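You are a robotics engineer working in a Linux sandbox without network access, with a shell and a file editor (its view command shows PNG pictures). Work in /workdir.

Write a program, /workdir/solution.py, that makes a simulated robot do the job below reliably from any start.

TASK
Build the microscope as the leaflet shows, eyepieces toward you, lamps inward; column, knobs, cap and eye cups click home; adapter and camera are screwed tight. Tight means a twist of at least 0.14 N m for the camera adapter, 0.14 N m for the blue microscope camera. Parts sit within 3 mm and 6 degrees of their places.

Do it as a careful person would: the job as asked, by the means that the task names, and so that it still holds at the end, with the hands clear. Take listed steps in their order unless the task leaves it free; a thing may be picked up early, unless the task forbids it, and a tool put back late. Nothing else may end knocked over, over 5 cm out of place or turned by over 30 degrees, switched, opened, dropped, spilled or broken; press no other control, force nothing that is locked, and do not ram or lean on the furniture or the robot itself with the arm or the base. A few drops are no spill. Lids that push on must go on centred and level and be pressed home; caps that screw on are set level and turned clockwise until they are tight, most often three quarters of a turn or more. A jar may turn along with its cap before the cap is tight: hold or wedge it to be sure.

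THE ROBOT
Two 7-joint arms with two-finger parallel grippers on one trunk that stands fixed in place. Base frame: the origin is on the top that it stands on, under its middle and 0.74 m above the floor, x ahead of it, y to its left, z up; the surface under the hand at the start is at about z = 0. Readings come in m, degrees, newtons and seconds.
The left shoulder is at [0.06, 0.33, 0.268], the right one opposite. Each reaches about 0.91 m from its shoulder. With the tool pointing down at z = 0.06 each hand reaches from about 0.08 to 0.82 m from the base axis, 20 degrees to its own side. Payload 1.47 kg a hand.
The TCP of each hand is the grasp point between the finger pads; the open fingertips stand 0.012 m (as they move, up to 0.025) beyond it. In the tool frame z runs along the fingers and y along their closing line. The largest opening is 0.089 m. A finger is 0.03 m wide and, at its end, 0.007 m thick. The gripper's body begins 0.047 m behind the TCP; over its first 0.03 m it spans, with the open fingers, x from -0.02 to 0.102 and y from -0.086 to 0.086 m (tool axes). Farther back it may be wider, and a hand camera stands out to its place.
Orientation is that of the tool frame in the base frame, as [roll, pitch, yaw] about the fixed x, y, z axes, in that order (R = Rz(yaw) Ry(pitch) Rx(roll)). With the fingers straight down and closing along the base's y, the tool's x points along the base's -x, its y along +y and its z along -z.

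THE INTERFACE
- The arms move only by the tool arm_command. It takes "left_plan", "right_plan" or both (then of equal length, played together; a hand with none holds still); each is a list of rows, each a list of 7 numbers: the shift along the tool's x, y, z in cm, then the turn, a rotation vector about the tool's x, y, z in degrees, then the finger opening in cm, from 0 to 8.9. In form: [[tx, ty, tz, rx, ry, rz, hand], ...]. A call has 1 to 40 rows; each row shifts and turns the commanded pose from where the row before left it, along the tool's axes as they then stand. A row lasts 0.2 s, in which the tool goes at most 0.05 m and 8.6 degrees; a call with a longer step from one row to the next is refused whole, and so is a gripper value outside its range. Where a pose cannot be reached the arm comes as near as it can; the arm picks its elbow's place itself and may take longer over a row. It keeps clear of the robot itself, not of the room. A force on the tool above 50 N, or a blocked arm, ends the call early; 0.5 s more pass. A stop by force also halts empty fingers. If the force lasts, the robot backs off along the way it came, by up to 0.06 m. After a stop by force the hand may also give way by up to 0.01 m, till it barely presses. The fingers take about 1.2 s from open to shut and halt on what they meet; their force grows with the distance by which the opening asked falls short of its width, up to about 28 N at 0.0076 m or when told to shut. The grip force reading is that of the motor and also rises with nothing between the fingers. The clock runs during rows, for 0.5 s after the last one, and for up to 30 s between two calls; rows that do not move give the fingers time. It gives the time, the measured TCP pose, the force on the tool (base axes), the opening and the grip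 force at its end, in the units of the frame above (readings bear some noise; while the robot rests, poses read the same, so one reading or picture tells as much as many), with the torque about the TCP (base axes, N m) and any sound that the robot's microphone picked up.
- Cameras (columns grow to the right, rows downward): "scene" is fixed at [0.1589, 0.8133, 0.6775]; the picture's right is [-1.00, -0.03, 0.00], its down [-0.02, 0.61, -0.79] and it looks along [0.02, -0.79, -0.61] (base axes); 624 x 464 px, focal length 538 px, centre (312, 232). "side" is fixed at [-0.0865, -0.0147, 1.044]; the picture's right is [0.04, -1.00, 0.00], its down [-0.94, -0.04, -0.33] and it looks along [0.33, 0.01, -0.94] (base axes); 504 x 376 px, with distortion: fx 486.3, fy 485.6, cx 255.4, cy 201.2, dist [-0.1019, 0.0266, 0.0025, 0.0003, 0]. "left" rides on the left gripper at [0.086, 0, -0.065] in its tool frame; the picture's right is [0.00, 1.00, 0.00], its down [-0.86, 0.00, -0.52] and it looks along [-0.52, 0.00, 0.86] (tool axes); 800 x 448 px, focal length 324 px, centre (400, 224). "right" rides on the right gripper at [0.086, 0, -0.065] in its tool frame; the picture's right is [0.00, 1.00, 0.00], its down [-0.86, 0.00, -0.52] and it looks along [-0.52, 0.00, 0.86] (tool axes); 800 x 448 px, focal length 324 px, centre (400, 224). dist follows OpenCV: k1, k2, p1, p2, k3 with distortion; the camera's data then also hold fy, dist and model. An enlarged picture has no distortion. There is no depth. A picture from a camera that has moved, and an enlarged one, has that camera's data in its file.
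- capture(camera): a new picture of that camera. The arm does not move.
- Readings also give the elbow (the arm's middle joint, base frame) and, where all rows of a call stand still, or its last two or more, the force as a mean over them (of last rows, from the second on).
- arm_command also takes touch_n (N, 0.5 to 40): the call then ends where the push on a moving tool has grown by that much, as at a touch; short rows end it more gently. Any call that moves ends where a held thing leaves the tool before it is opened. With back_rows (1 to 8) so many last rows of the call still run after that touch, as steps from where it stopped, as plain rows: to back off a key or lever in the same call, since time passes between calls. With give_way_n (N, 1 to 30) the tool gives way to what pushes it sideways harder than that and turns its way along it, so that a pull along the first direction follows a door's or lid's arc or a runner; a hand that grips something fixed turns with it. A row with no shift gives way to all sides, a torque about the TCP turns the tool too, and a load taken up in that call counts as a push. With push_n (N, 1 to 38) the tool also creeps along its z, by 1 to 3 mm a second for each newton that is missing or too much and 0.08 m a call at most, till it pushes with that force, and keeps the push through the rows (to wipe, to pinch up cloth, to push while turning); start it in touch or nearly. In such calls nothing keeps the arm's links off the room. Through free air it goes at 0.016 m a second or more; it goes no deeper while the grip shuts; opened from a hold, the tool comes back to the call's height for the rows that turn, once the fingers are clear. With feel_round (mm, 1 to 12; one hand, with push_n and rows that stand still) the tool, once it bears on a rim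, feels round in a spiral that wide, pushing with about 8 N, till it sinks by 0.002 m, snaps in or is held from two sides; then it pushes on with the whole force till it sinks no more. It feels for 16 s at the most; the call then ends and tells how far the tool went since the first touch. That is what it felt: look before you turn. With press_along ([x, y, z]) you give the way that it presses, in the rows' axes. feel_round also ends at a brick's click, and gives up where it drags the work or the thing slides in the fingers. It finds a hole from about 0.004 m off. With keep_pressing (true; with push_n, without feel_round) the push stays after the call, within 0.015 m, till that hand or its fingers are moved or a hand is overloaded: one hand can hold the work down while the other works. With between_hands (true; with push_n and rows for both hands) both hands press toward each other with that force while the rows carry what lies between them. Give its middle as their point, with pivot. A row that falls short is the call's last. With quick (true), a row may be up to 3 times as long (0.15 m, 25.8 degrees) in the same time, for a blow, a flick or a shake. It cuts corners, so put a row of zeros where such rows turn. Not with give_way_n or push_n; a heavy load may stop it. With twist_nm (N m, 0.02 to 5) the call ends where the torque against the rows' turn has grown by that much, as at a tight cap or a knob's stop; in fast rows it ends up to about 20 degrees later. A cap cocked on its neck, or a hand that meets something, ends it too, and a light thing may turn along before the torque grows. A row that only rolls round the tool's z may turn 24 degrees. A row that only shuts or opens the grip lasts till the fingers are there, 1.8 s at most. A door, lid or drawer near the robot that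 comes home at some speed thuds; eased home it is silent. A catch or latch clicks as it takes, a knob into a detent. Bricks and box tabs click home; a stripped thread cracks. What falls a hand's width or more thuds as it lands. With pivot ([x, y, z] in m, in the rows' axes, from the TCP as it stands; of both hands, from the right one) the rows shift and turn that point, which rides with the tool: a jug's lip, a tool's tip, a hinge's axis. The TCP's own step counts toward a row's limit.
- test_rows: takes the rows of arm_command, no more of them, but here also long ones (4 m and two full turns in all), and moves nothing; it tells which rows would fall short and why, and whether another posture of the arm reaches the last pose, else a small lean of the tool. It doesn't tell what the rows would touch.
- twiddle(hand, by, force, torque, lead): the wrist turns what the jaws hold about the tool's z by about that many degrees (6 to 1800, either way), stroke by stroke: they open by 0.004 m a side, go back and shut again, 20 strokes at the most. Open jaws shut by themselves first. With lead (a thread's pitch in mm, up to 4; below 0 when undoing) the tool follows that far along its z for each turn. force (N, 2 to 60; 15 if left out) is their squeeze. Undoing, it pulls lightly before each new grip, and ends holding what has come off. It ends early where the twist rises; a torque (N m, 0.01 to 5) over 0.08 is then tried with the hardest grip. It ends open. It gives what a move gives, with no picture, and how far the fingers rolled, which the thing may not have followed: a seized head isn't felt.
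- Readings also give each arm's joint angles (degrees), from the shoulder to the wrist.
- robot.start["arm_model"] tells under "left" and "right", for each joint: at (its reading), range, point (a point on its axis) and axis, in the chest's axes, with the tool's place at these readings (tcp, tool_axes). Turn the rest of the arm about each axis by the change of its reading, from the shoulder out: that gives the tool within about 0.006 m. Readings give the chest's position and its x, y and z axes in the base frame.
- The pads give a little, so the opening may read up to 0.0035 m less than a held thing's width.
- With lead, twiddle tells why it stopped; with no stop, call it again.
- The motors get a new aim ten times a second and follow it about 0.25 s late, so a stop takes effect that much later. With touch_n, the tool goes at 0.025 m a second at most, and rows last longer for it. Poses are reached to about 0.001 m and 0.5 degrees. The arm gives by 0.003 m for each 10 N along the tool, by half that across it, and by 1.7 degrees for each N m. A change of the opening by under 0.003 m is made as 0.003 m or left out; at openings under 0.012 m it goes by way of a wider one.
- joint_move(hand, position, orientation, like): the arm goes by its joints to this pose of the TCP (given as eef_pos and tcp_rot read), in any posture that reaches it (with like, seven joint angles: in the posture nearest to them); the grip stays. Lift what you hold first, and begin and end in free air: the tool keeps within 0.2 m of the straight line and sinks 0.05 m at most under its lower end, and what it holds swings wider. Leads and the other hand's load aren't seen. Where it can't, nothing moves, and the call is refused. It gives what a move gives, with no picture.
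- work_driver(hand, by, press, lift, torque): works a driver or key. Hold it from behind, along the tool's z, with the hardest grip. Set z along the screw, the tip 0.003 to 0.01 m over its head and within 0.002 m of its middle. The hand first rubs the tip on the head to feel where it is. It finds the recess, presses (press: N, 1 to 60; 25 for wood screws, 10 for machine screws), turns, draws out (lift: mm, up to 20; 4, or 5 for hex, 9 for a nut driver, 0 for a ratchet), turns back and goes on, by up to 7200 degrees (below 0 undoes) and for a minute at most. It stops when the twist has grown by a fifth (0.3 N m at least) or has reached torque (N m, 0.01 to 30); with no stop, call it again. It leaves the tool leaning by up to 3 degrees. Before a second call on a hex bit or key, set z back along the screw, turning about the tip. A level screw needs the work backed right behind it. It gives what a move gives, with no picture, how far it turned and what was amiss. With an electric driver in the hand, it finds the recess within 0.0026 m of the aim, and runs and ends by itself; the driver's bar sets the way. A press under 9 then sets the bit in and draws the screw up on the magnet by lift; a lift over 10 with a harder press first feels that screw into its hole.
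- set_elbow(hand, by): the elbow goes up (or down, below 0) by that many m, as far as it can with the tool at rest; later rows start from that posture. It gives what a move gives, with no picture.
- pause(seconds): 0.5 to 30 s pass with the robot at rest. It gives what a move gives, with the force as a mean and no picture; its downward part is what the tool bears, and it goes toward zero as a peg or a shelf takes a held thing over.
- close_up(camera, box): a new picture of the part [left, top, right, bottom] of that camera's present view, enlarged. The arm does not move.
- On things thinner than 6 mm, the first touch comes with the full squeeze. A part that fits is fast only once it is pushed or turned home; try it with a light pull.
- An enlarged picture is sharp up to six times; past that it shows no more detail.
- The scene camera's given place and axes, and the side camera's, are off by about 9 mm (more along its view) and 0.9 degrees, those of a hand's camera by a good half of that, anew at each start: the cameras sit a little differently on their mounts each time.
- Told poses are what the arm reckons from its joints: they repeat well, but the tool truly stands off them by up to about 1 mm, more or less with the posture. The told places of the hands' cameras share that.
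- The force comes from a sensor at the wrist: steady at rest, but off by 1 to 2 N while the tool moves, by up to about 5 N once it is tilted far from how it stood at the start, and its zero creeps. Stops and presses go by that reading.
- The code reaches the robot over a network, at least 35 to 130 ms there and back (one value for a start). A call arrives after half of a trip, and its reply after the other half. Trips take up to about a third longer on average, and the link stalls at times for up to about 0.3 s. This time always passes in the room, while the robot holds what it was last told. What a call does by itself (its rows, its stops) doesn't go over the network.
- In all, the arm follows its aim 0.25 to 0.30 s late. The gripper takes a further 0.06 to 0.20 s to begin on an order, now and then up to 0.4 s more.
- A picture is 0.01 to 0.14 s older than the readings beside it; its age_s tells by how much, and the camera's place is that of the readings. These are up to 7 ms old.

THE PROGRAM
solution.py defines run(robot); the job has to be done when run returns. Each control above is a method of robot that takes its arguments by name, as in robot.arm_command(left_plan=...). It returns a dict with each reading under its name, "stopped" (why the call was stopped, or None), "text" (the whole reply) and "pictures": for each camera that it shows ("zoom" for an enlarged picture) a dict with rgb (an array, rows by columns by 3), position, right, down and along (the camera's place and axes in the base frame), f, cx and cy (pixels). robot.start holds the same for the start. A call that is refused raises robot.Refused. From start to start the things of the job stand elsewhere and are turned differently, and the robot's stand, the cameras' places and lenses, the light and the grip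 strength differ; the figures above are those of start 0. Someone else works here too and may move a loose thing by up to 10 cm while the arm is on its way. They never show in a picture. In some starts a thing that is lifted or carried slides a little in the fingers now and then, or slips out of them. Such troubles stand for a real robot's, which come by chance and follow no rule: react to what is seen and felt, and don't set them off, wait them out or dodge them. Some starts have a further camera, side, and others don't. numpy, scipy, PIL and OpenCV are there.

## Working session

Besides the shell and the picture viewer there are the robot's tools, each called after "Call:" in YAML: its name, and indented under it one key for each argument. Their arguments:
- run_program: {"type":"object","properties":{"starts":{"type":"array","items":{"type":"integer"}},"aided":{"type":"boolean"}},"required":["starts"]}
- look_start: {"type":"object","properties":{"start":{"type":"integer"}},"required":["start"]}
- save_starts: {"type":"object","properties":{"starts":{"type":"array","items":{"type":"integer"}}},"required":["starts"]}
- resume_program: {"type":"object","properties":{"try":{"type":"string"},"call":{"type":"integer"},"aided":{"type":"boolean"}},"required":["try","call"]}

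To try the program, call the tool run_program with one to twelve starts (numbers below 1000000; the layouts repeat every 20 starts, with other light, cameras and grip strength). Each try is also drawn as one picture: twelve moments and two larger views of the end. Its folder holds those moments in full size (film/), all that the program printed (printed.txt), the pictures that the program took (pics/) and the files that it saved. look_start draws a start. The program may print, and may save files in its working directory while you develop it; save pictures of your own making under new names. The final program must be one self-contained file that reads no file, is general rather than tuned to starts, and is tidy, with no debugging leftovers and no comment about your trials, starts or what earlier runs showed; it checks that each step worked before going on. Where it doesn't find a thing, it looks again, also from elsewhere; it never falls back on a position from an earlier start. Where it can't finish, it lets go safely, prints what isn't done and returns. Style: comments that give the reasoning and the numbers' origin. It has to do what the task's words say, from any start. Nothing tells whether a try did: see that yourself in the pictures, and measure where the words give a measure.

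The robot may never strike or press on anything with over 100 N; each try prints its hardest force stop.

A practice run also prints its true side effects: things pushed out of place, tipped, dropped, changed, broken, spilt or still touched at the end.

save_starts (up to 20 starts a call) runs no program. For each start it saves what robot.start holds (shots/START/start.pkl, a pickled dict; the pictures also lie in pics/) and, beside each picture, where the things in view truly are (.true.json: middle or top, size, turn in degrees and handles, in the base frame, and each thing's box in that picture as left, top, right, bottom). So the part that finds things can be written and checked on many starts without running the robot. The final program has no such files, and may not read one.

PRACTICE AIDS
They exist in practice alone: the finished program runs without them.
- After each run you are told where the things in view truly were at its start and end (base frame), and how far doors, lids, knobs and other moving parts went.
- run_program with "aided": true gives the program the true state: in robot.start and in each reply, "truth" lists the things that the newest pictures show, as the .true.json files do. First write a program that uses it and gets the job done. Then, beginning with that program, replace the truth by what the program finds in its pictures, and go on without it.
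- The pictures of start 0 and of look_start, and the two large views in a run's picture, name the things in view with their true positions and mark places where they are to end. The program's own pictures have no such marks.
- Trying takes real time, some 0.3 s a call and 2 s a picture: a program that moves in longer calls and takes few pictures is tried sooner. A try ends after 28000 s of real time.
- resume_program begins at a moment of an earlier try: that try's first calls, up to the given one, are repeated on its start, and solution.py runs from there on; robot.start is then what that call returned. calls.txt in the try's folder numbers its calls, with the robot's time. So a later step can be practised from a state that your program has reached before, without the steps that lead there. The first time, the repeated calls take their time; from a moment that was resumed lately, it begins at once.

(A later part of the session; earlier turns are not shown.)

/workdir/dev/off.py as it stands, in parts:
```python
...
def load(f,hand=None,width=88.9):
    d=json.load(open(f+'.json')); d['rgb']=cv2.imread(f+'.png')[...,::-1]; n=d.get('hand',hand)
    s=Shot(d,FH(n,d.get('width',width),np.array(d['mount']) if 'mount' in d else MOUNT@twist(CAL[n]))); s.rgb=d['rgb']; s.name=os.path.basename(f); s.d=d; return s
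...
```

```bash
cd /workdir; cat dev/x0.py dev/x3.py dev/x1.py; cat dev/off.py dev/m4.py
```

```text
import pickle, json
np.set_printoptions(suppress=True,linewidth=220,precision=2)
CAL={'left':np.array([-0.592, -1.092, 8.14, 0.417, -0.067, 0.08]),'right':np.array([4.872, -4.027, 5.565, 0.172, -0.309, -0.26])}
def tip(w): return 10.4+np.sqrt(55**2-(35.465-(88.9-w)/2)**2)-42.04
_call=Link.call; N=[0]
def call(self,c,**a):
    r=_call(self,c,**a); N[0]+=1
    ex=[x for x in r['text'].split('\n') if x and not x.startswith(('clock','left_','right_','chest','left joints allow','right joints allow'))]
    if c not in('capture','close_up') and (ex or r['stopped']): print('      #',N[0],c,[x[:110] for x in ex])
    return r
Link.call=call
def log(h,tag,ref=None):
    l=h.link.readings
    print(N[0],tag,'t',l['clock'],'p',h.pose[:3,3] if ref is None else 'd'+str(np.r_[h.pose[:3,3]-ref[:3,3],untwist(h.pose@inv(ref))[3:]]),'F',h.force,'M',l[h.name+'_moment'],'w',round(h.width,1),l[h.name+'_finger_force'],'q',h.reading('joint angles').round(0))
def snap(h,name,P=None,size=None):
    if P is None: pic=h.link.call('capture',camera=h.name)['pictures'][h.name]
    else:
        q=apply(inv(h.pose@MOUNT@twist(CAL[h.name])),P); u=q[:2]/q[2]*324.3+(400,224); hh=min(224,max(size/q[2]*324.3,75)/2); hw=hh*800/448
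        u=np.clip(u,[hw,hh],[800-hw,448-hh]); pic=h.link.call('close_up',camera=h.name,box=[int(round(v)) for v in(u[0]-hw,u[1]-hh,u[0]+hw,u[1]+hh)])['pictures']['zoom']
    cv2.imwrite(name+'.png',pic['rgb'][...,::-1])
    h.offsets.append(1000*h.reading('eef_pos')-tool_behind(pic)[:3,3])
    d={k:(v.tolist() if hasattr(v,'tolist') else v) for k,v in pic.items() if k!='rgb'}; d.update(hand=h.name,pose=h.pose.tolist(),width=h.width); json.dump(d,open(name+'.json','w'))
def up(T,z): return shift(z=z)@T
def insert(h,n,S,depth,axis=np.array([0,0,1.]),over=3,push=0,touch=8):
    """S: tool pose when seated"""
    o=lambda d: shift(*(axis*d))@S
    h.reach(o(depth+2)); h.rest(); log(h,n+' mouth',S)
    r=h.move(o(depth-4),stride=1,touch_n=5); log(h,n+' entered',S)
    if r['stopped'] and (h.pose[:3,3]-S[:3,3])@axis>max(depth-2.5,1):
        h.rest(3,push_n=8,feel_round=3,press_along=(S[:3,:3].T@-axis).tolist()); log(h,n+' felt',S)
    d=(h.pose[:3,3]-S[:3,3])@axis
    if d>10:
        r=h.move(shift(*(axis*(6-d)))@h.pose,stride=4,touch_n=10); log(h,n+' slid',S)
    d=(h.pose[:3,3]-S[:3,3])@axis
    r=h.move(shift(*(axis*(-over-d)))@h.pose,stride=1,touch_n=touch); log(h,n+' down',S)
    if not r['stopped']:
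        r=creep(h,-axis,8,touch); log(h,n+' further',S)
    if push and 'snap' not in str(r.get('heard')):
        for f in push:
            r=creep(h,-axis,f*.45+3,f); log(h,n+' pushed %d'%f,S)
            if 'snap' in str(r.get('heard')): break
    if push:
        for i in range(3): creep(h,axis,.5,None); log(h,n+' pulled',S)
        creep(h,-axis,1.5,None); log(h,n+' back',S)
def creep(h,way,d,f,st=.5):
    w=h.pose[:3,:3].T@way; k=int(np.ceil(d/st))
    return h.send([np.r_[w*d/k,0,0,0]]*k+[np.zeros(6)]*3,**({'touch_n':f} if f else {}))
def screw(h,n,S,square=False,push=6):
    sg=1 if h.name=='left' else -1
    def spin(a,**k):
        c=int(abs(a)/(20 if not k else 8))+1
        return h.send([np.r_[0,0,0,0,0,a/c]]*c+[np.zeros(6)]*2,**k)
    def back(): return 168-sg*h.reading('joint angles')[6]
    a=back(); a=a-a%90 if square and 0 else a; spin(-a); S=S@turn(z=-a); log(h,n+' wound',S)
    h.reach(up(S,9)); r=h.move(up(S,-6),stride=1,touch_n=5); log(h,n+' touched',S)
    snap(h,n+'_t'); tight=0
    for stroke in range(3):
        for i in range(6):
            r=spin(45,push_n=push,twist_nm=.2); log(h,n+' turned %d %d'%(stroke,i),S)
            if r['stopped']: tight=1; break
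        snap(h,n+'_s%d'%stroke)
        if tight: break
        w=h.width; h.grip(w+8 if not square else 70); spin(-270); h.grip(0); log(h,n+' regrip',S)
    if tight:
        for i in range(3): h.send([np.r_[0,0,0,0,0,1.]]+[np.zeros(6)]*3); log(h,n+' more',S)
        h.send([np.r_[0,0,-1.5,0,0,-3.]]+[np.zeros(6)]*3); log(h,n+' eased',S)
AM={'left': {'at': [31.56, -6.31, 10.14, 106.06, 1.12, 80.12, -138.55], 'range': [[-175.0, 175.0], [-116.0, 118.0], [-175.0, 175.0], [-3.0, 181.0], [-175.0, 175.0], [-95.0, 178.0], [-175.0, 175.0]], 'point': [[0.06, 0.33, 0.0], [0.06, 0.33, 0.0], [0.0326, 0.3469, 0.2913], [0.0715, 0.3121, 0.2969], [0.3334, 0.0789, 0.3147], [0.3334, 0.0789, 0.3147], [0.3904, 0.0285, 0.2178]], 'axis': [[0.0, 0.0, -1.0], [0.5233, 0.8521, 0.0], [0.0937, -0.0575, -0.9939], [0.6642, 0.7473, 0.0193], [-0.7386, 0.6521, 0.171], [0.6618, 0.7496, 0.0002], [-0.0006, 0.0003, 1.0]], 'slides': [False, False, False, False, False, False, False], 'tcp': [0.3905, 0.0285, 0.068], 'tool_axes': [[-1.0, -0.0001, -0.0006], [-0.0001, 1.0, -0.0003], [0.0006, -0.0003, -1.0]]}, 'right': {'at': [-50.35, -36.81, 40.08, 130.21, 23.23, 80.45, 159.55], 'range': [[-175.0, 175.0], [-116.0, 118.0], [-175.0, 175.0], [-3.0, 181.0], [-175.0, 175.0], [-95.0, 178.0], [-175.0, 175.0]], 'point': [[0.06, -0.33, 0.0], [0.06, -0.33, 0.0], [-0.052, -0.1948, 0.2346], [-0.0055, -0.198, 0.2587], [0.3327, -0.2917, 0.2719], [0.3327, -0.2917, 0.2719], [0.4039, -0.3179, 0.1748]], 'axis': [[0.0, 0.0, 1.0], [0.77, 0.6381, 0.0], [-0.3823, 0.4614, 0.8006], [0.2602, 0.8851, -0.3858], [0.9239, -0.3443, -0.1668], [0.3497, 0.9369, 0.0034], [0.0003, 0.0035, -1.0]], 'slides': [False, False, False, False, False, False, False], 'tcp': [0.404, -0.3174, 0.025], 'tool_axes': [[-1.0, 0.0002, -0.0003], [0.0002, 1.0, 0.0035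], [0.0003, 0.0035, -1.0]]}}
import time
PARK={'left':shift(300,620,350)@facing_down(50),'right':shift(430,-360,400)@facing_down(0)}
PARKING=set()
TABLE=(Model(Box(1400,2000,(-50,0))),np.eye(4))
def travel(h,B,goal,joints,load=None,banned=()):
    body=np.vstack([fingers(h.opening).skin(12),palm(h.opening).skin(20)]+([apply(load[1],load[0].skin(10))] if load else []))
    start,now=h.pose,h.reading('joint angles'); c=h.chain; t0=time.process_time()
    def free(qa,qb):
        pa,pb=c.forward(qa)[0][:3,3],c.forward(qb)[0][:3,3]
        for t in sorted(np.linspace(0,1,int(np.abs(qb-qa).max()/4)+3),key=lambda t:(t*3+.5)%1):
            q=qa+t*(qb-qa); T=c.forward(q)[0]; p=T[:3,3]
            if norm(p-pa-t*(pb-pa))>160 or p[2]<min(pa[2],pb[2])-35: return False
            if h.name not in PARKING and norm(c.bones(q)[:,None]-c.neighbour).min()<160: return False
            if clearance(apply(T,body),B+[TABLE],22)<22: return False
        return True
    L=range(0,360,40); qa={a:c.solve(up(start,a),now) for a in L}; qb={b:c.solve(up(goal,b),joints) for b in L}
    qa={a:q for a,q in qa.items() if q is not None and free(q,q)}; qb={a:q for a,q in qb.items() if q is not None and free(q,q)}
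    for a,b,v in sorted([(a,b,v) for a in qa for b in qb for v in(None,0,80,160)],key=lambda o:o[0]+o[1]+40*(o[0]>0)+40*(o[1]>0)+(0 if o[2] is None else 80+o[2])):
        if (b,v) in banned: continue
        way=[(up(goal,b),qb[b])]
        if v is not None:
            mid=(qa[a]+qb[b])/2; T=c.forward(mid)[0]; T[:3,3]=(start[:3,3]+goal[:3,3])/2; T[2,3]=max(start[2,3]+a,goal[2,3]+b)+v; q=c.solve(T,mid)
            if q is None: continue
            way.insert(0,(T,q))
        qs=[qa[a]]+[w[1] for w in way]
        if all(free(*p) for p in zip(qs,qs[1:])):
            if a: h.reach(up(start,a),within=5)
            try:
                for T,q in way: h.swing(T,q)
            except Failure as e:
                print(e,a,b,v,qs)
                if len(banned)>5 or 'refused' not in str(e): raise
                return travel(h,B,goal,joints,load,[*banned,(b,v)])
            log(h,'swung %d %d %s %.1f'%(a,b,v,time.process_time()-t0),up(goal,b))
            if b: h.reach(goal,within=1.5)
            return
    raise Failure('no way')
class Dev:
    def __init__(s,robot,done=0):
        if 'arm_model' not in robot.start: robot.start['arm_model']=AM
        robot.start['pictures']={h:dict(f=324.3,cx=400,cy=224) for h in('left','right')}
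        s.L=Link(robot); s.H=[Hand(s.L,h) for h in('left','right')]; s.base,s.steps=start0(); s.things=[s.base]+[x[1] for x in s.steps]; s.parked=set()
        for a,b in(s.H,s.H[::-1]): a.chain.neighbour=b.chain.bones(b.chain.posture([PARK[b.name]])[1][0])
        for x in s.steps[:done]: x[1].pose=x[2]
        for h in s.H: h.opening=min(WIDE_OPEN,round(h.width))
    def off(s,h): return shift(*{'left':(.1,-.5,.3),'right':(1.3,0,.9)}[h.name])
    def use(s,h):
        s.parked.discard(h.name)
        for o in s.H:
            if o is not h and o.name not in s.parked:
                P=PARK[o.name]; s.parked.add(o.name)
                if norm(o.pose[:3,3]-P[:3,3])>10: PARKING.add(o.name); travel(o,bodies(s.things),P,o.chain.posture([P])[1][0]); PARKING.clear()
    def fetch(s,i,hands=None):
        n,t,Q,depth,click=s.steps[i]; k=t.kind; print('=====',n,'after call',N[0])
        h,g,Q=plan(hands or s.H,s.things,t,Q,depth); s.use(h); W=g.width; g=g.tool; O=s.off(h); G=O@t.pose@g; C=apply(O@t.pose,k.model.middle); size=min(2*k.model.radius+10,110)
        if k is COLUMN: C=apply(O@t.pose,(0,0,160)); size=70
        if k is ARM: C=apply(O@t.pose,(-20,0,30)); size=90
        h.opening=min(W+14,WIDE_OPEN); h.rest(1)
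        hov=up(G,70); travel(h,bodies(s.things),hov,h.chain.posture([hov,G])[1][0]); h.rest(1)
        snap(h,n+'_a',C,size); h.move(up(G,20)); h.move(G,stride=4,touch_n=6); h.reach(G); log(h,n+' at',G); snap(h,n+'_b',C,size)
        h.grip(0); log(h,n+' shut',G)
        h.move(up(G,k.sunk+6),stride=5,touch_n=25); log(h,n+' lifted',up(G,k.sunk+6))
        S=O@Q@g; way=Q[:3,:3]@k.way; hov=shift(*(way*(depth+26)))@S
        travel(h,bodies(s.things,t),hov,h.chain.posture([hov,S])[1][0],(k.model,inv(g))); h.rest(1)
        snap(h,n+'_c'); C=apply(O@Q,k.way*(depth+18)) if k is not KNOB else apply(O@Q,k.way*15); snap(h,n+'_d',C,min(size+30,110))
        return h,n,t,Q,S,way,depth
    def leave(s,h,n,t,Q,S,way):
        k=t.kind; h.grip(h.width+10); log(h,n+' open',S); h.reach(shift(*((way if k is not KNOB else np.array([0,0,1]))*(60 if k is not SPACER else 120)))@h.pose,within=3)
        C=apply(s.off(h)@Q,k.model.middle if k is not COLUMN else (0,0,160)); snap(h,n+'_e',C,min(2*k.model.radius+30,110)); t.pose=Q
    def step(s,i,hands=None,**kw):
        h,n,t,Q,S,way,depth=s.fetch(i,hands); insert(h,n,S,depth,way,**kw); s.leave(h,n,t,Q,S,way); return h
def aimed(eye,yaw): return shift(*eye)@turn(z=yaw-90)@turn(x=180)@inv(MOUNT)
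def run(robot):
    D=Dev(robot,0); l,r=D.H; B=bodies(D.things); import time
    for h,ys in((l,(380,250,120)),(r,(-260,-130,0))):
        D.use(h); t0=time.time()
        P=[aimed((x,y,380),90*h.chain.side) for x,y in zip((330,270,330),ys)]
        travel(h,B,P[0],h.chain.posture(P)[1][0])
        for i,T in enumerate(P):
            if i: rr=h.move(T,stride=45); print(list(rr), list(rr.get('pictures',[])))
            log(h,'s',T); snap(h,f'{h.name[0]}s{i}')
        sg=1 if h is l else -1
        T=shift(290,90,235)@facing_down(-50+sg*120); q=h.chain.posture([T])[1][0]; travel(h,B,T,q)
        for i,w in enumerate((88.9,50,20)):
            if i: h.opening=w; h.send([np.r_[0,0,0,0,0,sg*20.]]*6+[np.zeros(6)]*2)
            log(h,'c'); snap(h,f'{h.name[0]}c{i}',np.array([290,90,24.]),170); snap(h,f'{h.name[0]}f{i}',apply(h.pose,(0,0,8)),(w+40)*.56+10)
        h.opening=88.9; h.rest(2); print('real',time.time()-t0)
"""offline: load saved shots"""
import pickle,time,json,glob,os,sys
for f in('p1_frames','p2_shapes','p3_kit','p4_arm','p5_vision'): exec(open(f'/workdir/src/{f}.py').read())
np.set_printoptions(suppress=True,linewidth=200,precision=2)
CAL={'left':np.array([-0.592, -1.092, 8.14, 0.417, -0.067, 0.08]),'right':np.array([4.872, -4.027, 5.565, 0.172, -0.309, -0.26])}
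class FH:
    def __init__(s,n,w,m): s.name,s.width,s.mount=n,w,m
def load(f,hand=None,width=88.9):
    d=json.load(open(f+'.json')); d['rgb']=cv2.imread(f+'.png')[...,::-1]; n=d.get('hand',hand)
    s=Shot(d,FH(n,d.get('width',width),np.array(d['mount']) if 'mount' in d else MOUNT@twist(CAL[n]))); s.rgb=d['rgb']; s.name=os.path.basename(f); s.d=d; return s
def overlay(shot,items,others=(),g=.6):
    im=(255*(shot.rgb/255.)**g).astype('u1').copy()
    for k,(m,p) in enumerate(items):
        q=inv(shot.camera)@p; P,_=shot.outline(m,q,[*others,*[x for x in items if x[1] is not p and x[0].solids]])
        for u in shot.pixels(apply(q,P)): cv2.circle(im,tuple(np.round(u*16).astype(int)),18,[(255,40,0),(0,255,0),(255,0,255),(255,255,0)][k%4],-1,cv2.LINE_AA,4)
    cv2.putText(im,shot.name,(4,14),0,.5,(255,255,0)); return im
def sheet(ims,out='/workdir/pics/a.png',cols=2,sc=1):
    ims=[cv2.resize(i,None,fx=sc,fy=sc,interpolation=cv2.INTER_AREA) for i in ims]; H=max(i.shape[0] for i in ims); W=max(i.shape[1] for i in ims)
    ims=[np.pad(i,((0,H-i.shape[0]),(0,W-i.shape[1]),(0,0))) for i in ims]
    while len(ims)%cols: ims.append(ims[0]*0)
    cv2.imwrite(out,np.vstack([np.hstack(ims[i:i+cols]) for i in range(0,len(ims),cols)])[...,::-1])
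from m3 import *
def fingers(p,sh):
    w=sh.w; o=[]; dz=np.sqrt(55**2-(35.465-(88.9-w)/2)**2)-42.04; tip=p['tip']+dz
    for s in(1,-1):
        y=lambda v:s*(w/2+v+p['dw']*(w-45)/45)
        o+=[line((p['fx'],y(p['yo']),tip-3),(p['fx'],y(p['yo']),tip-16)),line((p['fx']-.6,y(2),tip-.6),(p['fx']-.6,y(6),tip-.6))]
        if w>15: o+=[line((-12,y(p['yi']),tip-p['pz']),(12,y(p['yi']),tip-p['pz'])),line((-p['px'],y(p['yi']),tip-5),(-p['px'],y(p['yi']),tip-32))]
    return put(tool(sh),o)
def both(p,sh):
    if hasattr(sh,'w'): return fingers(p,sh)
    q=dict(p); q.update({k:p[k+sh.hand[0]] for k in('X','Y','z','yaw')}); return base(q)
par.update(tip=12,fx=16,yo=7,yi=0,pz=1,px=15,dw=0,Xl=260,Yl=89.5,zl=24.3,yawl=0,Xr=261,Yr=89.4,zr=25.2,yawr=0)
cal={'left':np.array([-0.505, -1.047, 8.069, 0.427, -0.095, 0.136]),'right':np.array([4.374, -3.869, 5.062, 0.178, -0.13, -0.587])}
F={**load('Lf*','left'),**load('Rf*','right')}
for k,s in F.items(): s.w={'8':88.9,'5':50,'2':19.9,'0':0}[k[2]]
fp=['tip','fx','yo','yi','pz','px','dw']
if __name__=='__main__':
    par,_=fit(fingers,par,['tip','yo','pz','yi'],list(F.values())[:5],cal,rngs=(2,1.5,1,.5))
    S={**load('Lc?_?','left'),**load('Rc?_?','right')}
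    par,cal=fit(both,par,fp+[k+h for k in('X','Y','z','yaw') for h in 'lr'],list(F.values())+list(S.values()),cal,['left','right'],rngs=(1.5,1,.5,.3))
    draw([F[k] for k in('Lf8.9a','Rf8.9b','Lf5','Rf2')],lambda sh:fingers(par,sh),'../pics/m1.png')
```

```bash
cd /workdir; cat dev/mont.py; ls runs/015_start1; G=0.8 python3 dev/mont.py pics/a.png 2 1 runs/015_start1/ls0.png runs/015_start1/rs0.png runs/015_start1/ls1.png runs/015_start1/rs1.png runs/015_start1/ls2.png runs/015_start1/rs2.png; cat runs/015_start1/printed.txt | cut -c1-200
```

```text
import sys
from PIL import Image, ImageDraw
# usage: mont.py out cols scale files...
out,cols,sc=sys.argv[1],int(sys.argv[2]),float(sys.argv[3]); fs=sys.argv[4:]
ims=[Image.open(f).convert('RGB') for f in fs]
W=int(max(i.size[0] for i in ims)*sc);H=int(max(i.size[1] for i in ims)*sc)
m=Image.new('RGB',(W*cols,H*((len(ims)+cols-1)//cols)))
import os
g=float(os.environ.get('G',0.7))
for k,i in enumerate(ims):
    i=i.point(lambda v:int(255*(v/255)**g)).resize((int(i.size[0]*sc),int(i.size[1]*sc)),Image.LANCZOS)
    ImageDraw.Draw(i).text((3,3),os.path.basename(fs[k]),fill=(255,255,0))
    m.paste(i,((k%cols)*W,(k//cols)*H))
m.save(out)
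calls.txt
film
film.png
lc0.json
lc0.png
lc1.json
lc1.png
lc2.json
lc2.png
lf0.json
lf0.png
lf1.json
lf1.png
lf2.json
lf2.png
ls0.json
ls0.png
ls1.json
ls1.png
ls2.json
ls2.png
pics
printed.txt
rc0.json
rc0.png
rc1.json
rc1.png
rc2.json
rc2.png
rf0.json
rf0.png
rf1.json
rf1.png
rf2.json
rf2.png
rs0.json
rs0.png
rs1.json
rs1.png
rs2.json
rs2.png
solution.py
1 swung 0 0 None 0.2 t 4.1 p d[ 0.2 -0.4 -0.2 -0.1 -0.   0.2] F [0.1 0.1 0. ] M [-0.01, 0.01, 0.0] w 88.8 0.0 q [ -5. -19.   0. 108.   0.  91.  -5.]
2 swung 0 0 None 0.4 t 10.5 p d[ 0.4   0.13 -0.28  0.14 -0.   -0.  ] F [ 0.  -0.3  0.1] M [0.03, -0.01, -0.01] w 88.8 0.0 q [ 22. -36.   1. 143. -28.  86. 118.]
2 s t 10.5 p d[ 0.4   0.13 -0.28  0.14 -0.   -0.  ] F [ 0.  -0.3  0.1] M [0.03, -0.01, -0.01] w 88.8 0.0 q [ 22. -36.   1. 143. -28.  86. 118.]
['stopped', 'text', 'clock', 'left_eef_pos', 'left_tcp_rot', 'left_contact_force', 'left_mean force', 'left_moment', 'left_gripper_width', 'left_finger_force', 'left_joint angles', 'left_elbow', 'righ
4 s t 12.3 p d[-0.68  0.13  0.2  -0.06 -0.09 -0.15] F [ 0.2 -0.1  0.1] M [0.01, 0.01, 0.0] w 88.8 0.1 q [ 30. -31.  17. 137. -14.  94. 134.]
['stopped', 'text', 'clock', 'left_eef_pos', 'left_tcp_rot', 'left_contact_force', 'left_mean force', 'left_moment', 'left_gripper_width', 'left_finger_force', 'left_joint angles', 'left_elbow', 'righ
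6 s t 14.2 p d[ 0.65 -0.17 -0.18  0.04  0.09  0.05] F [-0.1 -0.2  0. ] M [0.02, -0.02, -0.01] w 88.8 0.0 q [ 29.  -1.  26. 110. -17.  97. 146.]
8 swung 0 0 None 0.2 t 15.9 p d[ 0.22  0.05 -0.22  0.09 -0.03  0.1 ] F [0.  0.1 0.2] M [-0.01, 0.01, -0.01] w 88.8 0.2 q [ 44. -27.   2. 142.   1.  66. 115.]
8 c t 15.9 p [290.22  90.05 234.78] F [0.  0.1 0.2] M [-0.01, 0.01, -0.01] w 88.8 0.2 q [ 44. -27.   2. 142.   1.  66. 115.]
11 c t 18.2 p [290.36  90.27 234.95] F [0.1 0.1 0. ] M [-0.01, 0.01, -0.01] w 50.0 0.0 q [ 65. -29. -17. 142.  -9.  66.   4.]
14 c t 20.6 p [290.84  90.35 234.59] F [0.3 0.1 0. ] M [-0.01, 0.05, -0.01] w 20.0 0.2 q [  92.  -36.  -39.  141.  -23.   70. -103.]
real 32.021867990493774
18 swung 0 0 None 0.2 t 26.4 p d[ 0.4   0.02 -0.09  0.14  0.01  0.3 ] F [0.2 0.1 0. ] M [0.0, 0.04, -0.01] w 88.8 0.0 q [-49. -20.  -1. 117.  -0.  83.   0.]
19 swung 0 0 None 0.3 t 30.1 p d[-0.2  -0.43  0.32  0.06 -0.17 -0.1 ] F [0.2 0.4 0. ] M [-0.05, 0.02, -0.02] w 88.8 0.1 q [ 16. -24.  22. 132. -17.  89. 128.]
19 s t 30.1 p d[-0.2  -0.43  0.32  0.06 -0.17 -0.1 ] F [0.2 0.4 0. ] M [-0.05, 0.02, -0.02] w 88.8 0.1 q [ 16. -24.  22. 132. -17.  89. 128.]
['stopped', 'text', 'clock', 'left_eef_pos', 'left_tcp_rot', 'left_contact_force', 'left_mean force', 'left_moment', 'left_gripper_width', 'left_finger_force', 'left_joint angles', 'left_elbow', 'righ
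21 s t 32.0 p d[ 0.1   0.48 -0.35 -0.14  0.26 -0.06] F [0.  0.5 0.1] M [-0.05, -0.01, -0.01] w 88.8 0.1 q [ 21. -11.  37. 118. -10.  97. 147.]
['stopped', 'text', 'clock', 'left_eef_pos', 'left_tcp_rot', 'left_contact_force', 'left_mean force', 'left_moment', 'left_gripper_width', 'left_finger_force', 'left_joint angles', 'left_elbow', 'righ
23 s t 33.9 p d[-0.11  0.38  0.18 -0.04 -0.17  0.  ] F [0.  0.6 0.2] M [-0.06, -0.02, 0.0] w 88.8 0.0 q [ 31.  24.  40.  83. -25. 109. 161.]
25 swung 0 0 None 0.5 t 40.8 p d[ 0.33  0.07  0.71  0.02 -0.1  -0.  ] F [-0.2  0.2 -0.1] M [-0.02, -0.02, 0.01] w 88.8 0.1 q [  48.    2.   14.  114.   -0.   64. -128.]
25 c t 40.8 p [290.33  90.07 235.71] F [-0.2  0.2 -0.1] M [-0.02, -0.02, 0.01] w 88.8 0.1 q [  48.    2.   14.  114.   -0.   64. -128.]
      # 28 arm_command ['right hand out of reach, approached as far as the arm can: row 6 (row 6: joint 7 at its end (1 is at the shoul']
28 c t 44.0 p [291.55  89.63 234.54] F [ 0.4 -0.2 -0.1] M [0.03, 0.02, 0.01] w 50.0 0.0 q [   9.  100.  131.  107.  -89.  132. -175.]
      # 31 arm_command ['right hand out of reach, approached as far as the arm can: row 1 (row 1: joint 7 at its end (1 is at the shoul']
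31 c t 45.5 p [290.3   90.18 234.64] F [ 0.5  0.  -0.3] M [0.0, 0.07, 0.01] w 20.0 0.1 q [   9.  100.  131.  107.  -89.  132. -175.]
real 31.687440395355225
```

View /workdir/pics/a.png

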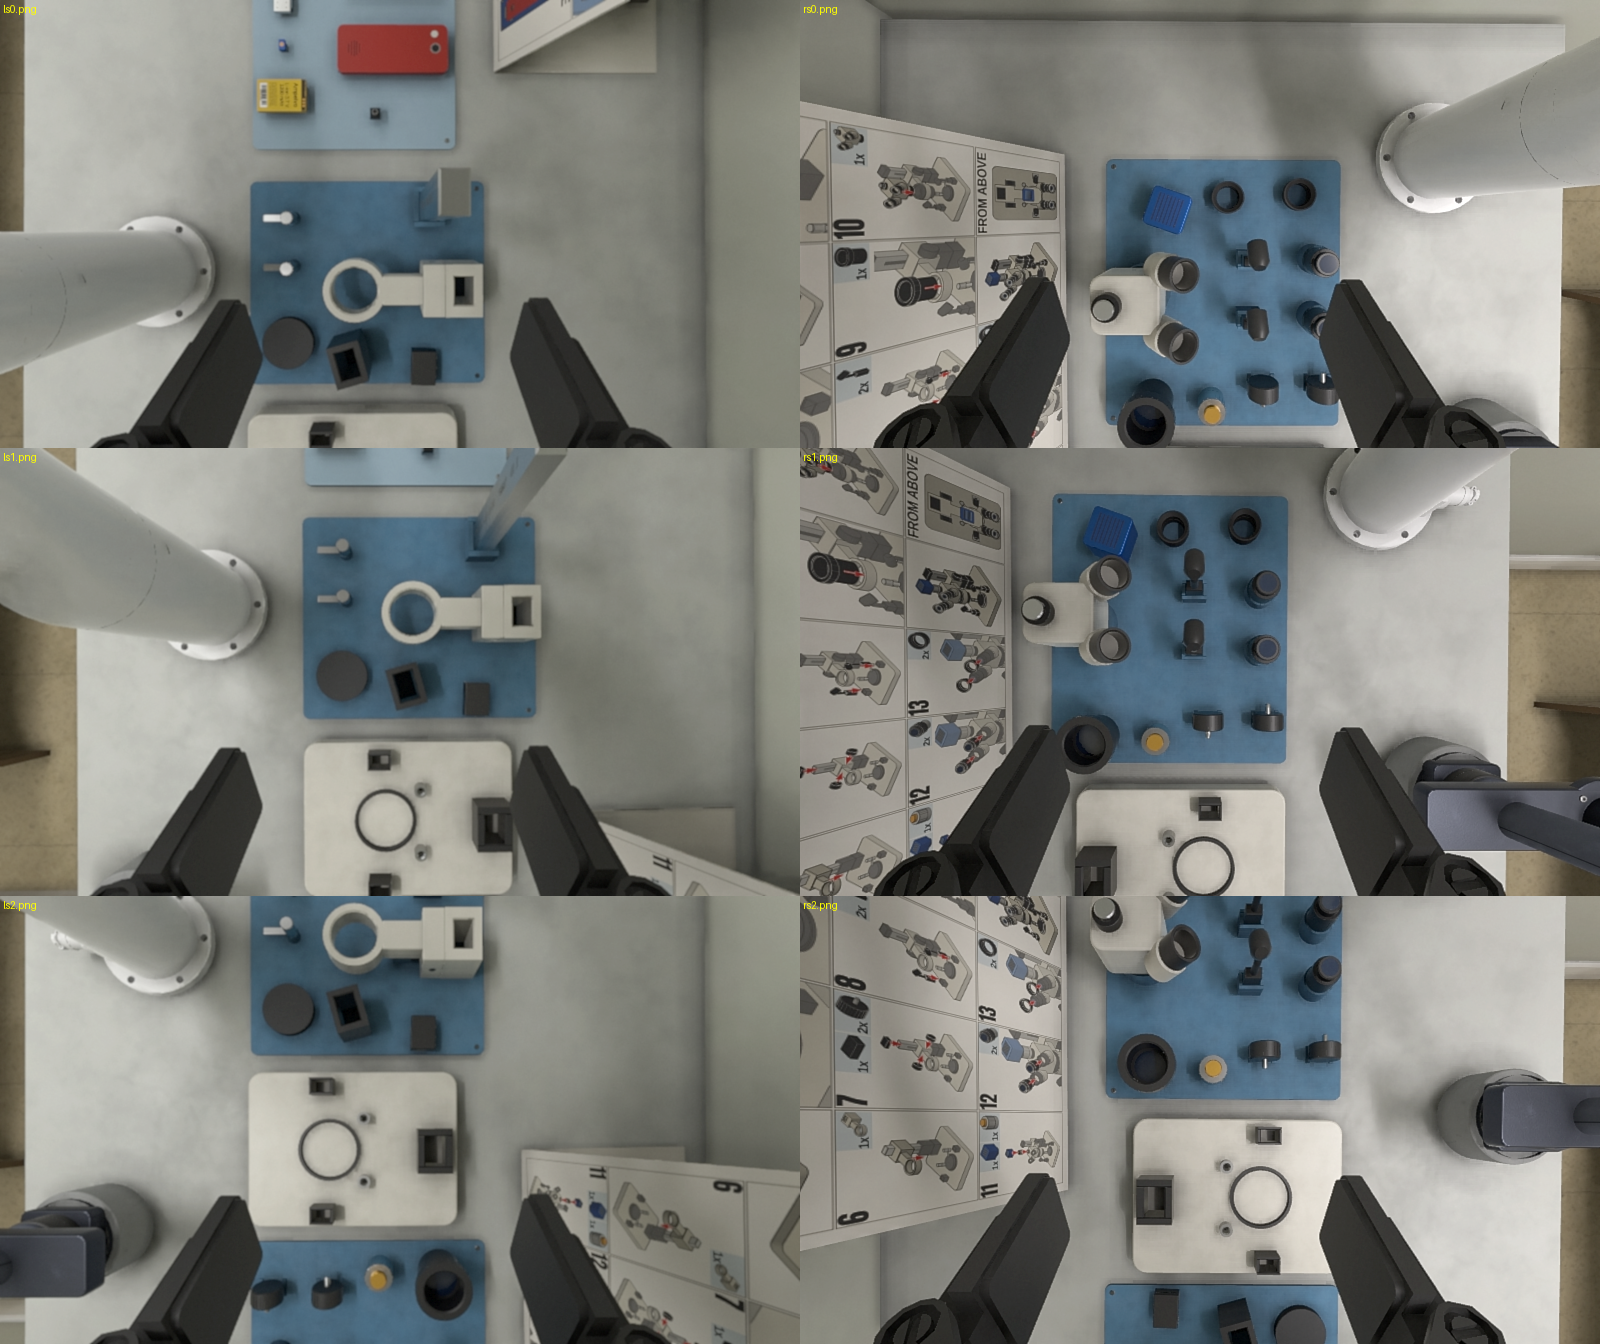

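```bash
cd /workdir; G=1 python3 dev/mont.py pics/a.png 3 0.66 runs/015_start{0,3,8}/ls1.png runs/015_start{0,3,8}/rs1.png runs/015_start{14,18}/ls1.png runs/015_start14/lc0.png runs/015_start{14,18}/rs1.png runs/015_start14/lc1.png runs/015_start14/lf{0,1,2}.png; ls shots; cat shots/1/pics/*scene.true.json | head -c 1500
```

```text
0
1
10
11
12
13
14
15
16
17
18
19
2
3
4
5
6
7
8
9
{"time_s": 0.0, "things": [{"name": "stage plate", "centre": [0.211, 0.248, 0.009], "size": [0.058, 0.058, 0.01], "yaw": -90.0, "tilt": 0, "foot_top_z": [0.004, 0.014], "box": [359, 314, 398, 351]}, {"name": "stage clip", "centre": [0.203, 0.335, 0.019], "size": [0.013, 0.036, 0.025], "yaw": -90.0, "tilt": 0, "foot_top_z": [0.006, 0.031], "box": [396, 373, 421, 386]}, {"name": "stage clip", "centre": [0.203, 0.39, 0.019], "size": [0.013, 0.036, 0.025], "yaw": -90.0, "tilt": 0, "foot_top_z": [0.006, 0.031], "box": [413, 408, 439, 423]}, {"name": "spot lamp", "centre": [0.272, -0.158, 0.045], "size": [0.031, 0.02, 0.082], "yaw": -90.0, "tilt": 1, "foot_top_z": [0.004, 0.086], "box": [254, 133, 269, 166]}, {"name": "spot lamp", "centre": [0.272, -0.224, 0.045], "size": [0.031, 0.02, 0.082], "yaw": -90.0, "tilt": 1, "foot_top_z": [0.004, 0.086], "box": [244, 111, 258, 143]}, {"name": "height spacer", "centre": [0.283, 0.237, 0.025], "size": [0.044, 0.034, 0.042], "yaw": -74.0, "tilt": 0, "foot_top_z": [0.004, 0.046], "box": [314, 312, 351, 359]}, {"name": "focus arm", "centre": [0.34, 0.314, 0.026], "size": [0.064, 0.164, 0.044], "yaw": -90.0, "tilt": 0, "foot_top_z": [0.004, 0.048], "box": [249, 355, 371, 438]}, {"name": "objective lens", "centre": [0.381, -0.051, 0.03], "size": [0.058, 0.058, 0.052], "yaw": -90.0, "tilt": 0, "foot_top_z": [0.004, 0.056], "box": [201, 189, 236, 231]}, {"name":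 "microscope head", "centre": [0.379, -0.178, 0.056], "size": [0.096, 0.102, 0.101], "y
```

View /workdir/pics/a.png

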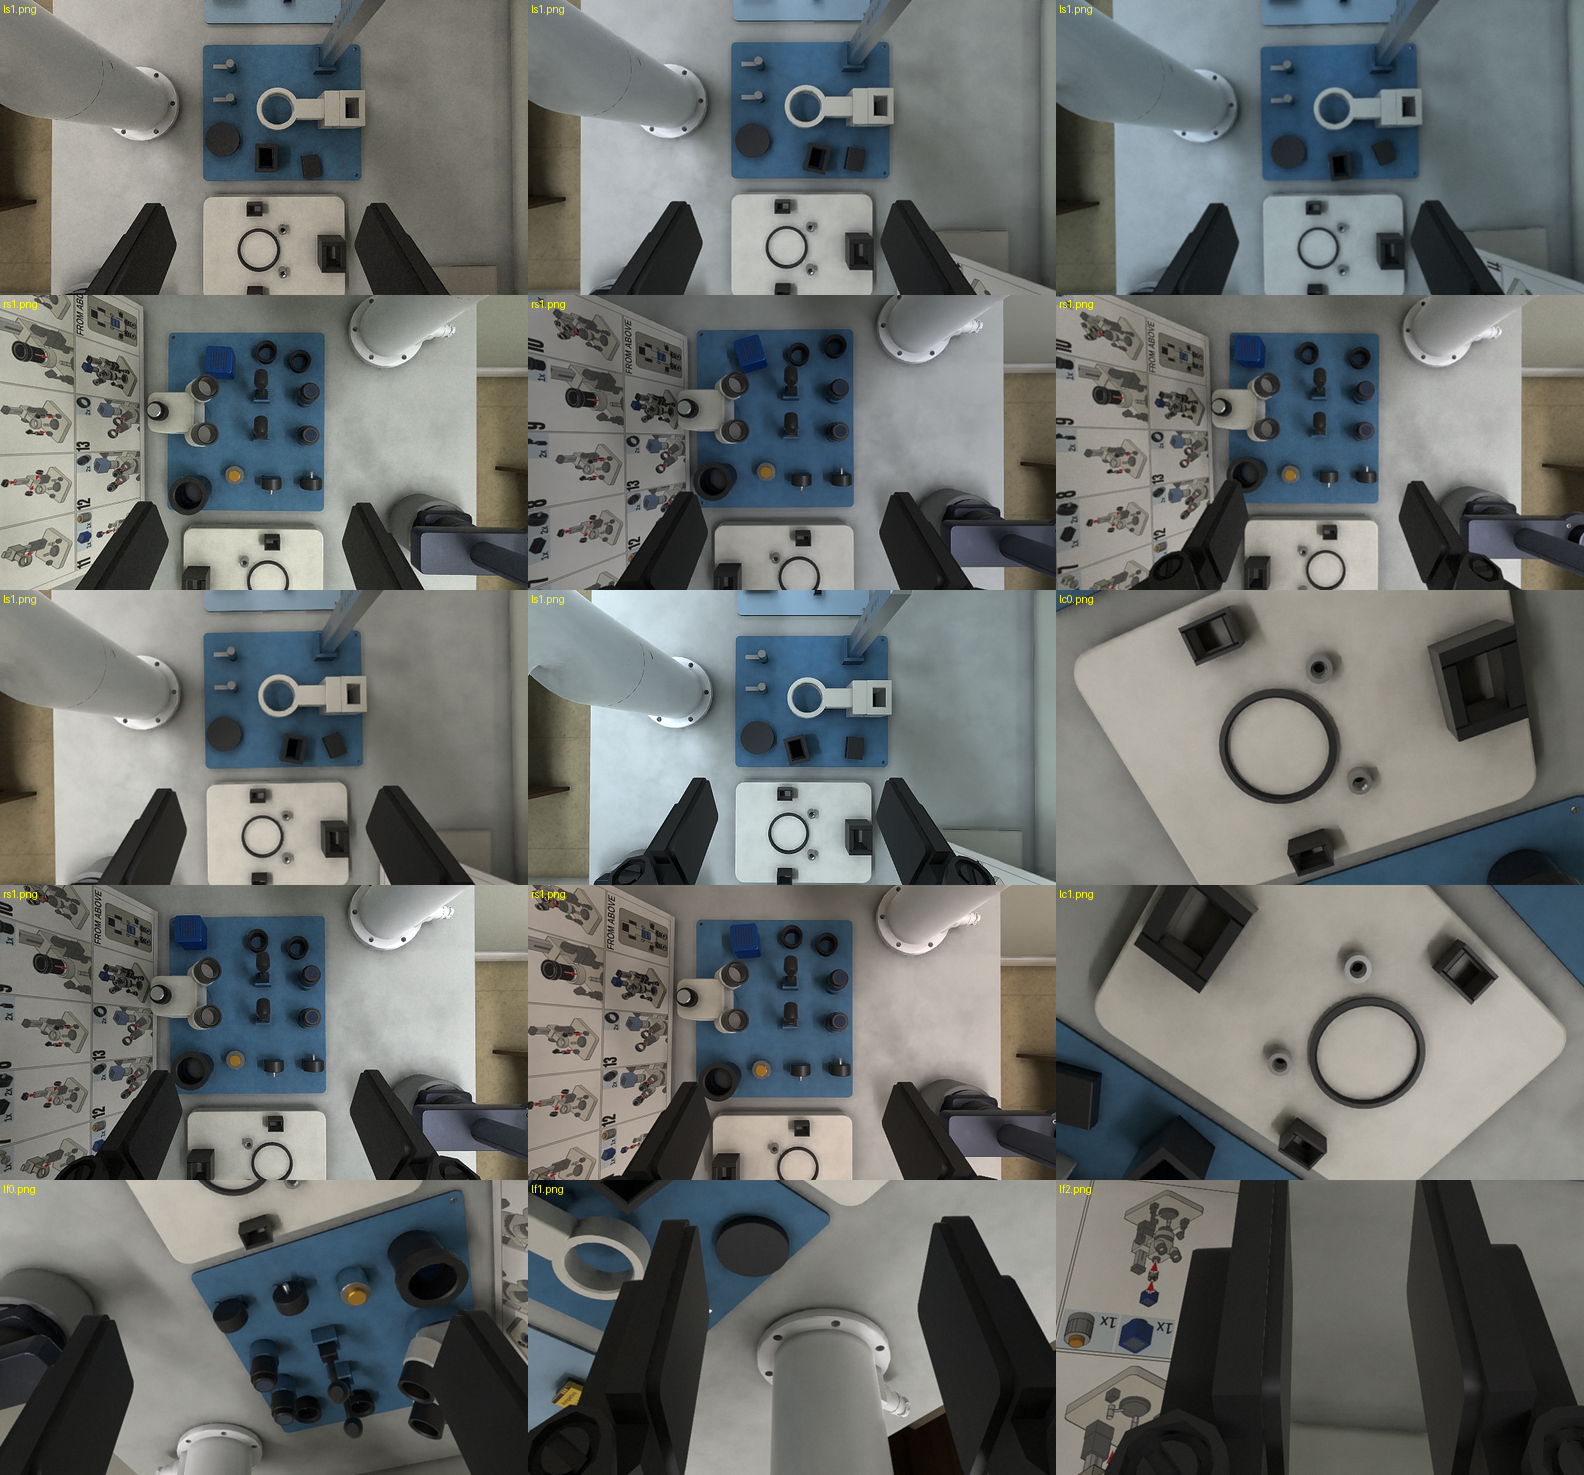

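```bash
cd /workdir; cat runs/0{08,09,10,11,12,13,14}_*/printed.txt | grep '^      #' | sed 's/^ *# [0-9]* //' | sed 's/[0-9.-]\+/N/g' | cut -c1-260 | sort | uniq -c | sort -rn | head -30; python3 - <<'E'
import json,glob
for s in (0,1,3,8,14,18):
    for h in 'lr':
        d=json.load(open(f'runs/015_start{s}/{h}s0.json')); print(s,h,d['f'],d['cx'],d['cy'],[k for k in d if k not in('f','cx','cy')] if s==0 else '')
E
```

```text
     12 arm_command ['stopped in row N (left hand): the force on the tool changed by as much as was asked; the commanded pose now li']
      7 arm_command ['stopped in row N (right hand): the force on the tool changed by as much as was asked; the commanded pose now l']
      4 arm_command ['heard: snap']
      3 arm_command ['stopped in row N (left hand): the force on the tool changed by as much as was asked; the commanded pose now l']
      3 arm_command ['heard: pop']
      2 arm_command stopped in row N (left hand): the force on the tool changed by as much as was asked; the commanded pose now lies on the row's line, as far along as the tool got ["stopped in row N (left hand): the force on the tool changed by as much as was asked; 
      2 arm_command ['the right tool went since the first touch: [N, N, N]', 'stopped in row N (right hand): it sank and bears again, or is held from two sides; the commanded pose is now t']
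      2 arm_command ['stopped in row N (right hand): the force on the tool changed by as much as was asked; the commanded pose now ']
      2 arm_command ['right hand out of reach, approached as far as the arm can: row N (row N: the arm would meet the other arm; sho']
      2 arm_command ['heard: snap', 'stopped in row N (left hand): the force on the tool changed by as much as was asked; the commanded pose now l']
      2 arm_command ['heard: pop', 'stopped in row N (left hand): the force on the tool changed by as much as was asked; the commanded pose now l']
      1 arm_command stopped in row N (right hand): the force on the tool changed by as much as was asked; the commanded pose now lies on the row's line, as far along as the tool got ["stopped in row N (right hand): the force on the tool changed by as much as was asked
      1 arm_command ['the right tool went since the first touch: [N, N, N]']
      1 arm_command ['the left tool went since the first touch: [N, N, N]']
      1 arm_command ['the left tool went since the first touch: [N, N, N]', 'stopped in row N (left hand): it sank and bears again, or is held from two sides; the commanded pose is now th']
      1 arm_command ['the left tool went since the first touch: [N, N, N]', 'heard: snap, pop', 'stopped in row N (left hand): it sank and bears again, or is held from two sides; the commanded pose is now th']
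      1 arm_command ['stopped in row N (right hand): the held thing left the tool; the commanded pose is now the measured one']
      1 arm_command ['heard: thud']
      1 arm_command None ['heard: snap'] ['heard']
0 l 324.3 400.0 224.0 ['position', 'right', 'down', 'along', 'age_s', 'hand', 'pose', 'width']
0 r 324.3 400.0 224.0 ['position', 'right', 'down', 'along', 'age_s', 'hand', 'pose', 'width']
1 l 324.3 400.0 224.0 
1 r 324.3 400.0 224.0 
3 l 324.3 400.0 224.0 
3 r 324.3 400.0 224.0 
8 l 324.3 400.0 224.0 
8 r 324.3 400.0 224.0 
14 l 324.3 400.0 224.0 
14 r 324.3 400.0 224.0 
18 l 324.3 400.0 224.0 
18 r 324.3 400.0 224.0 
```

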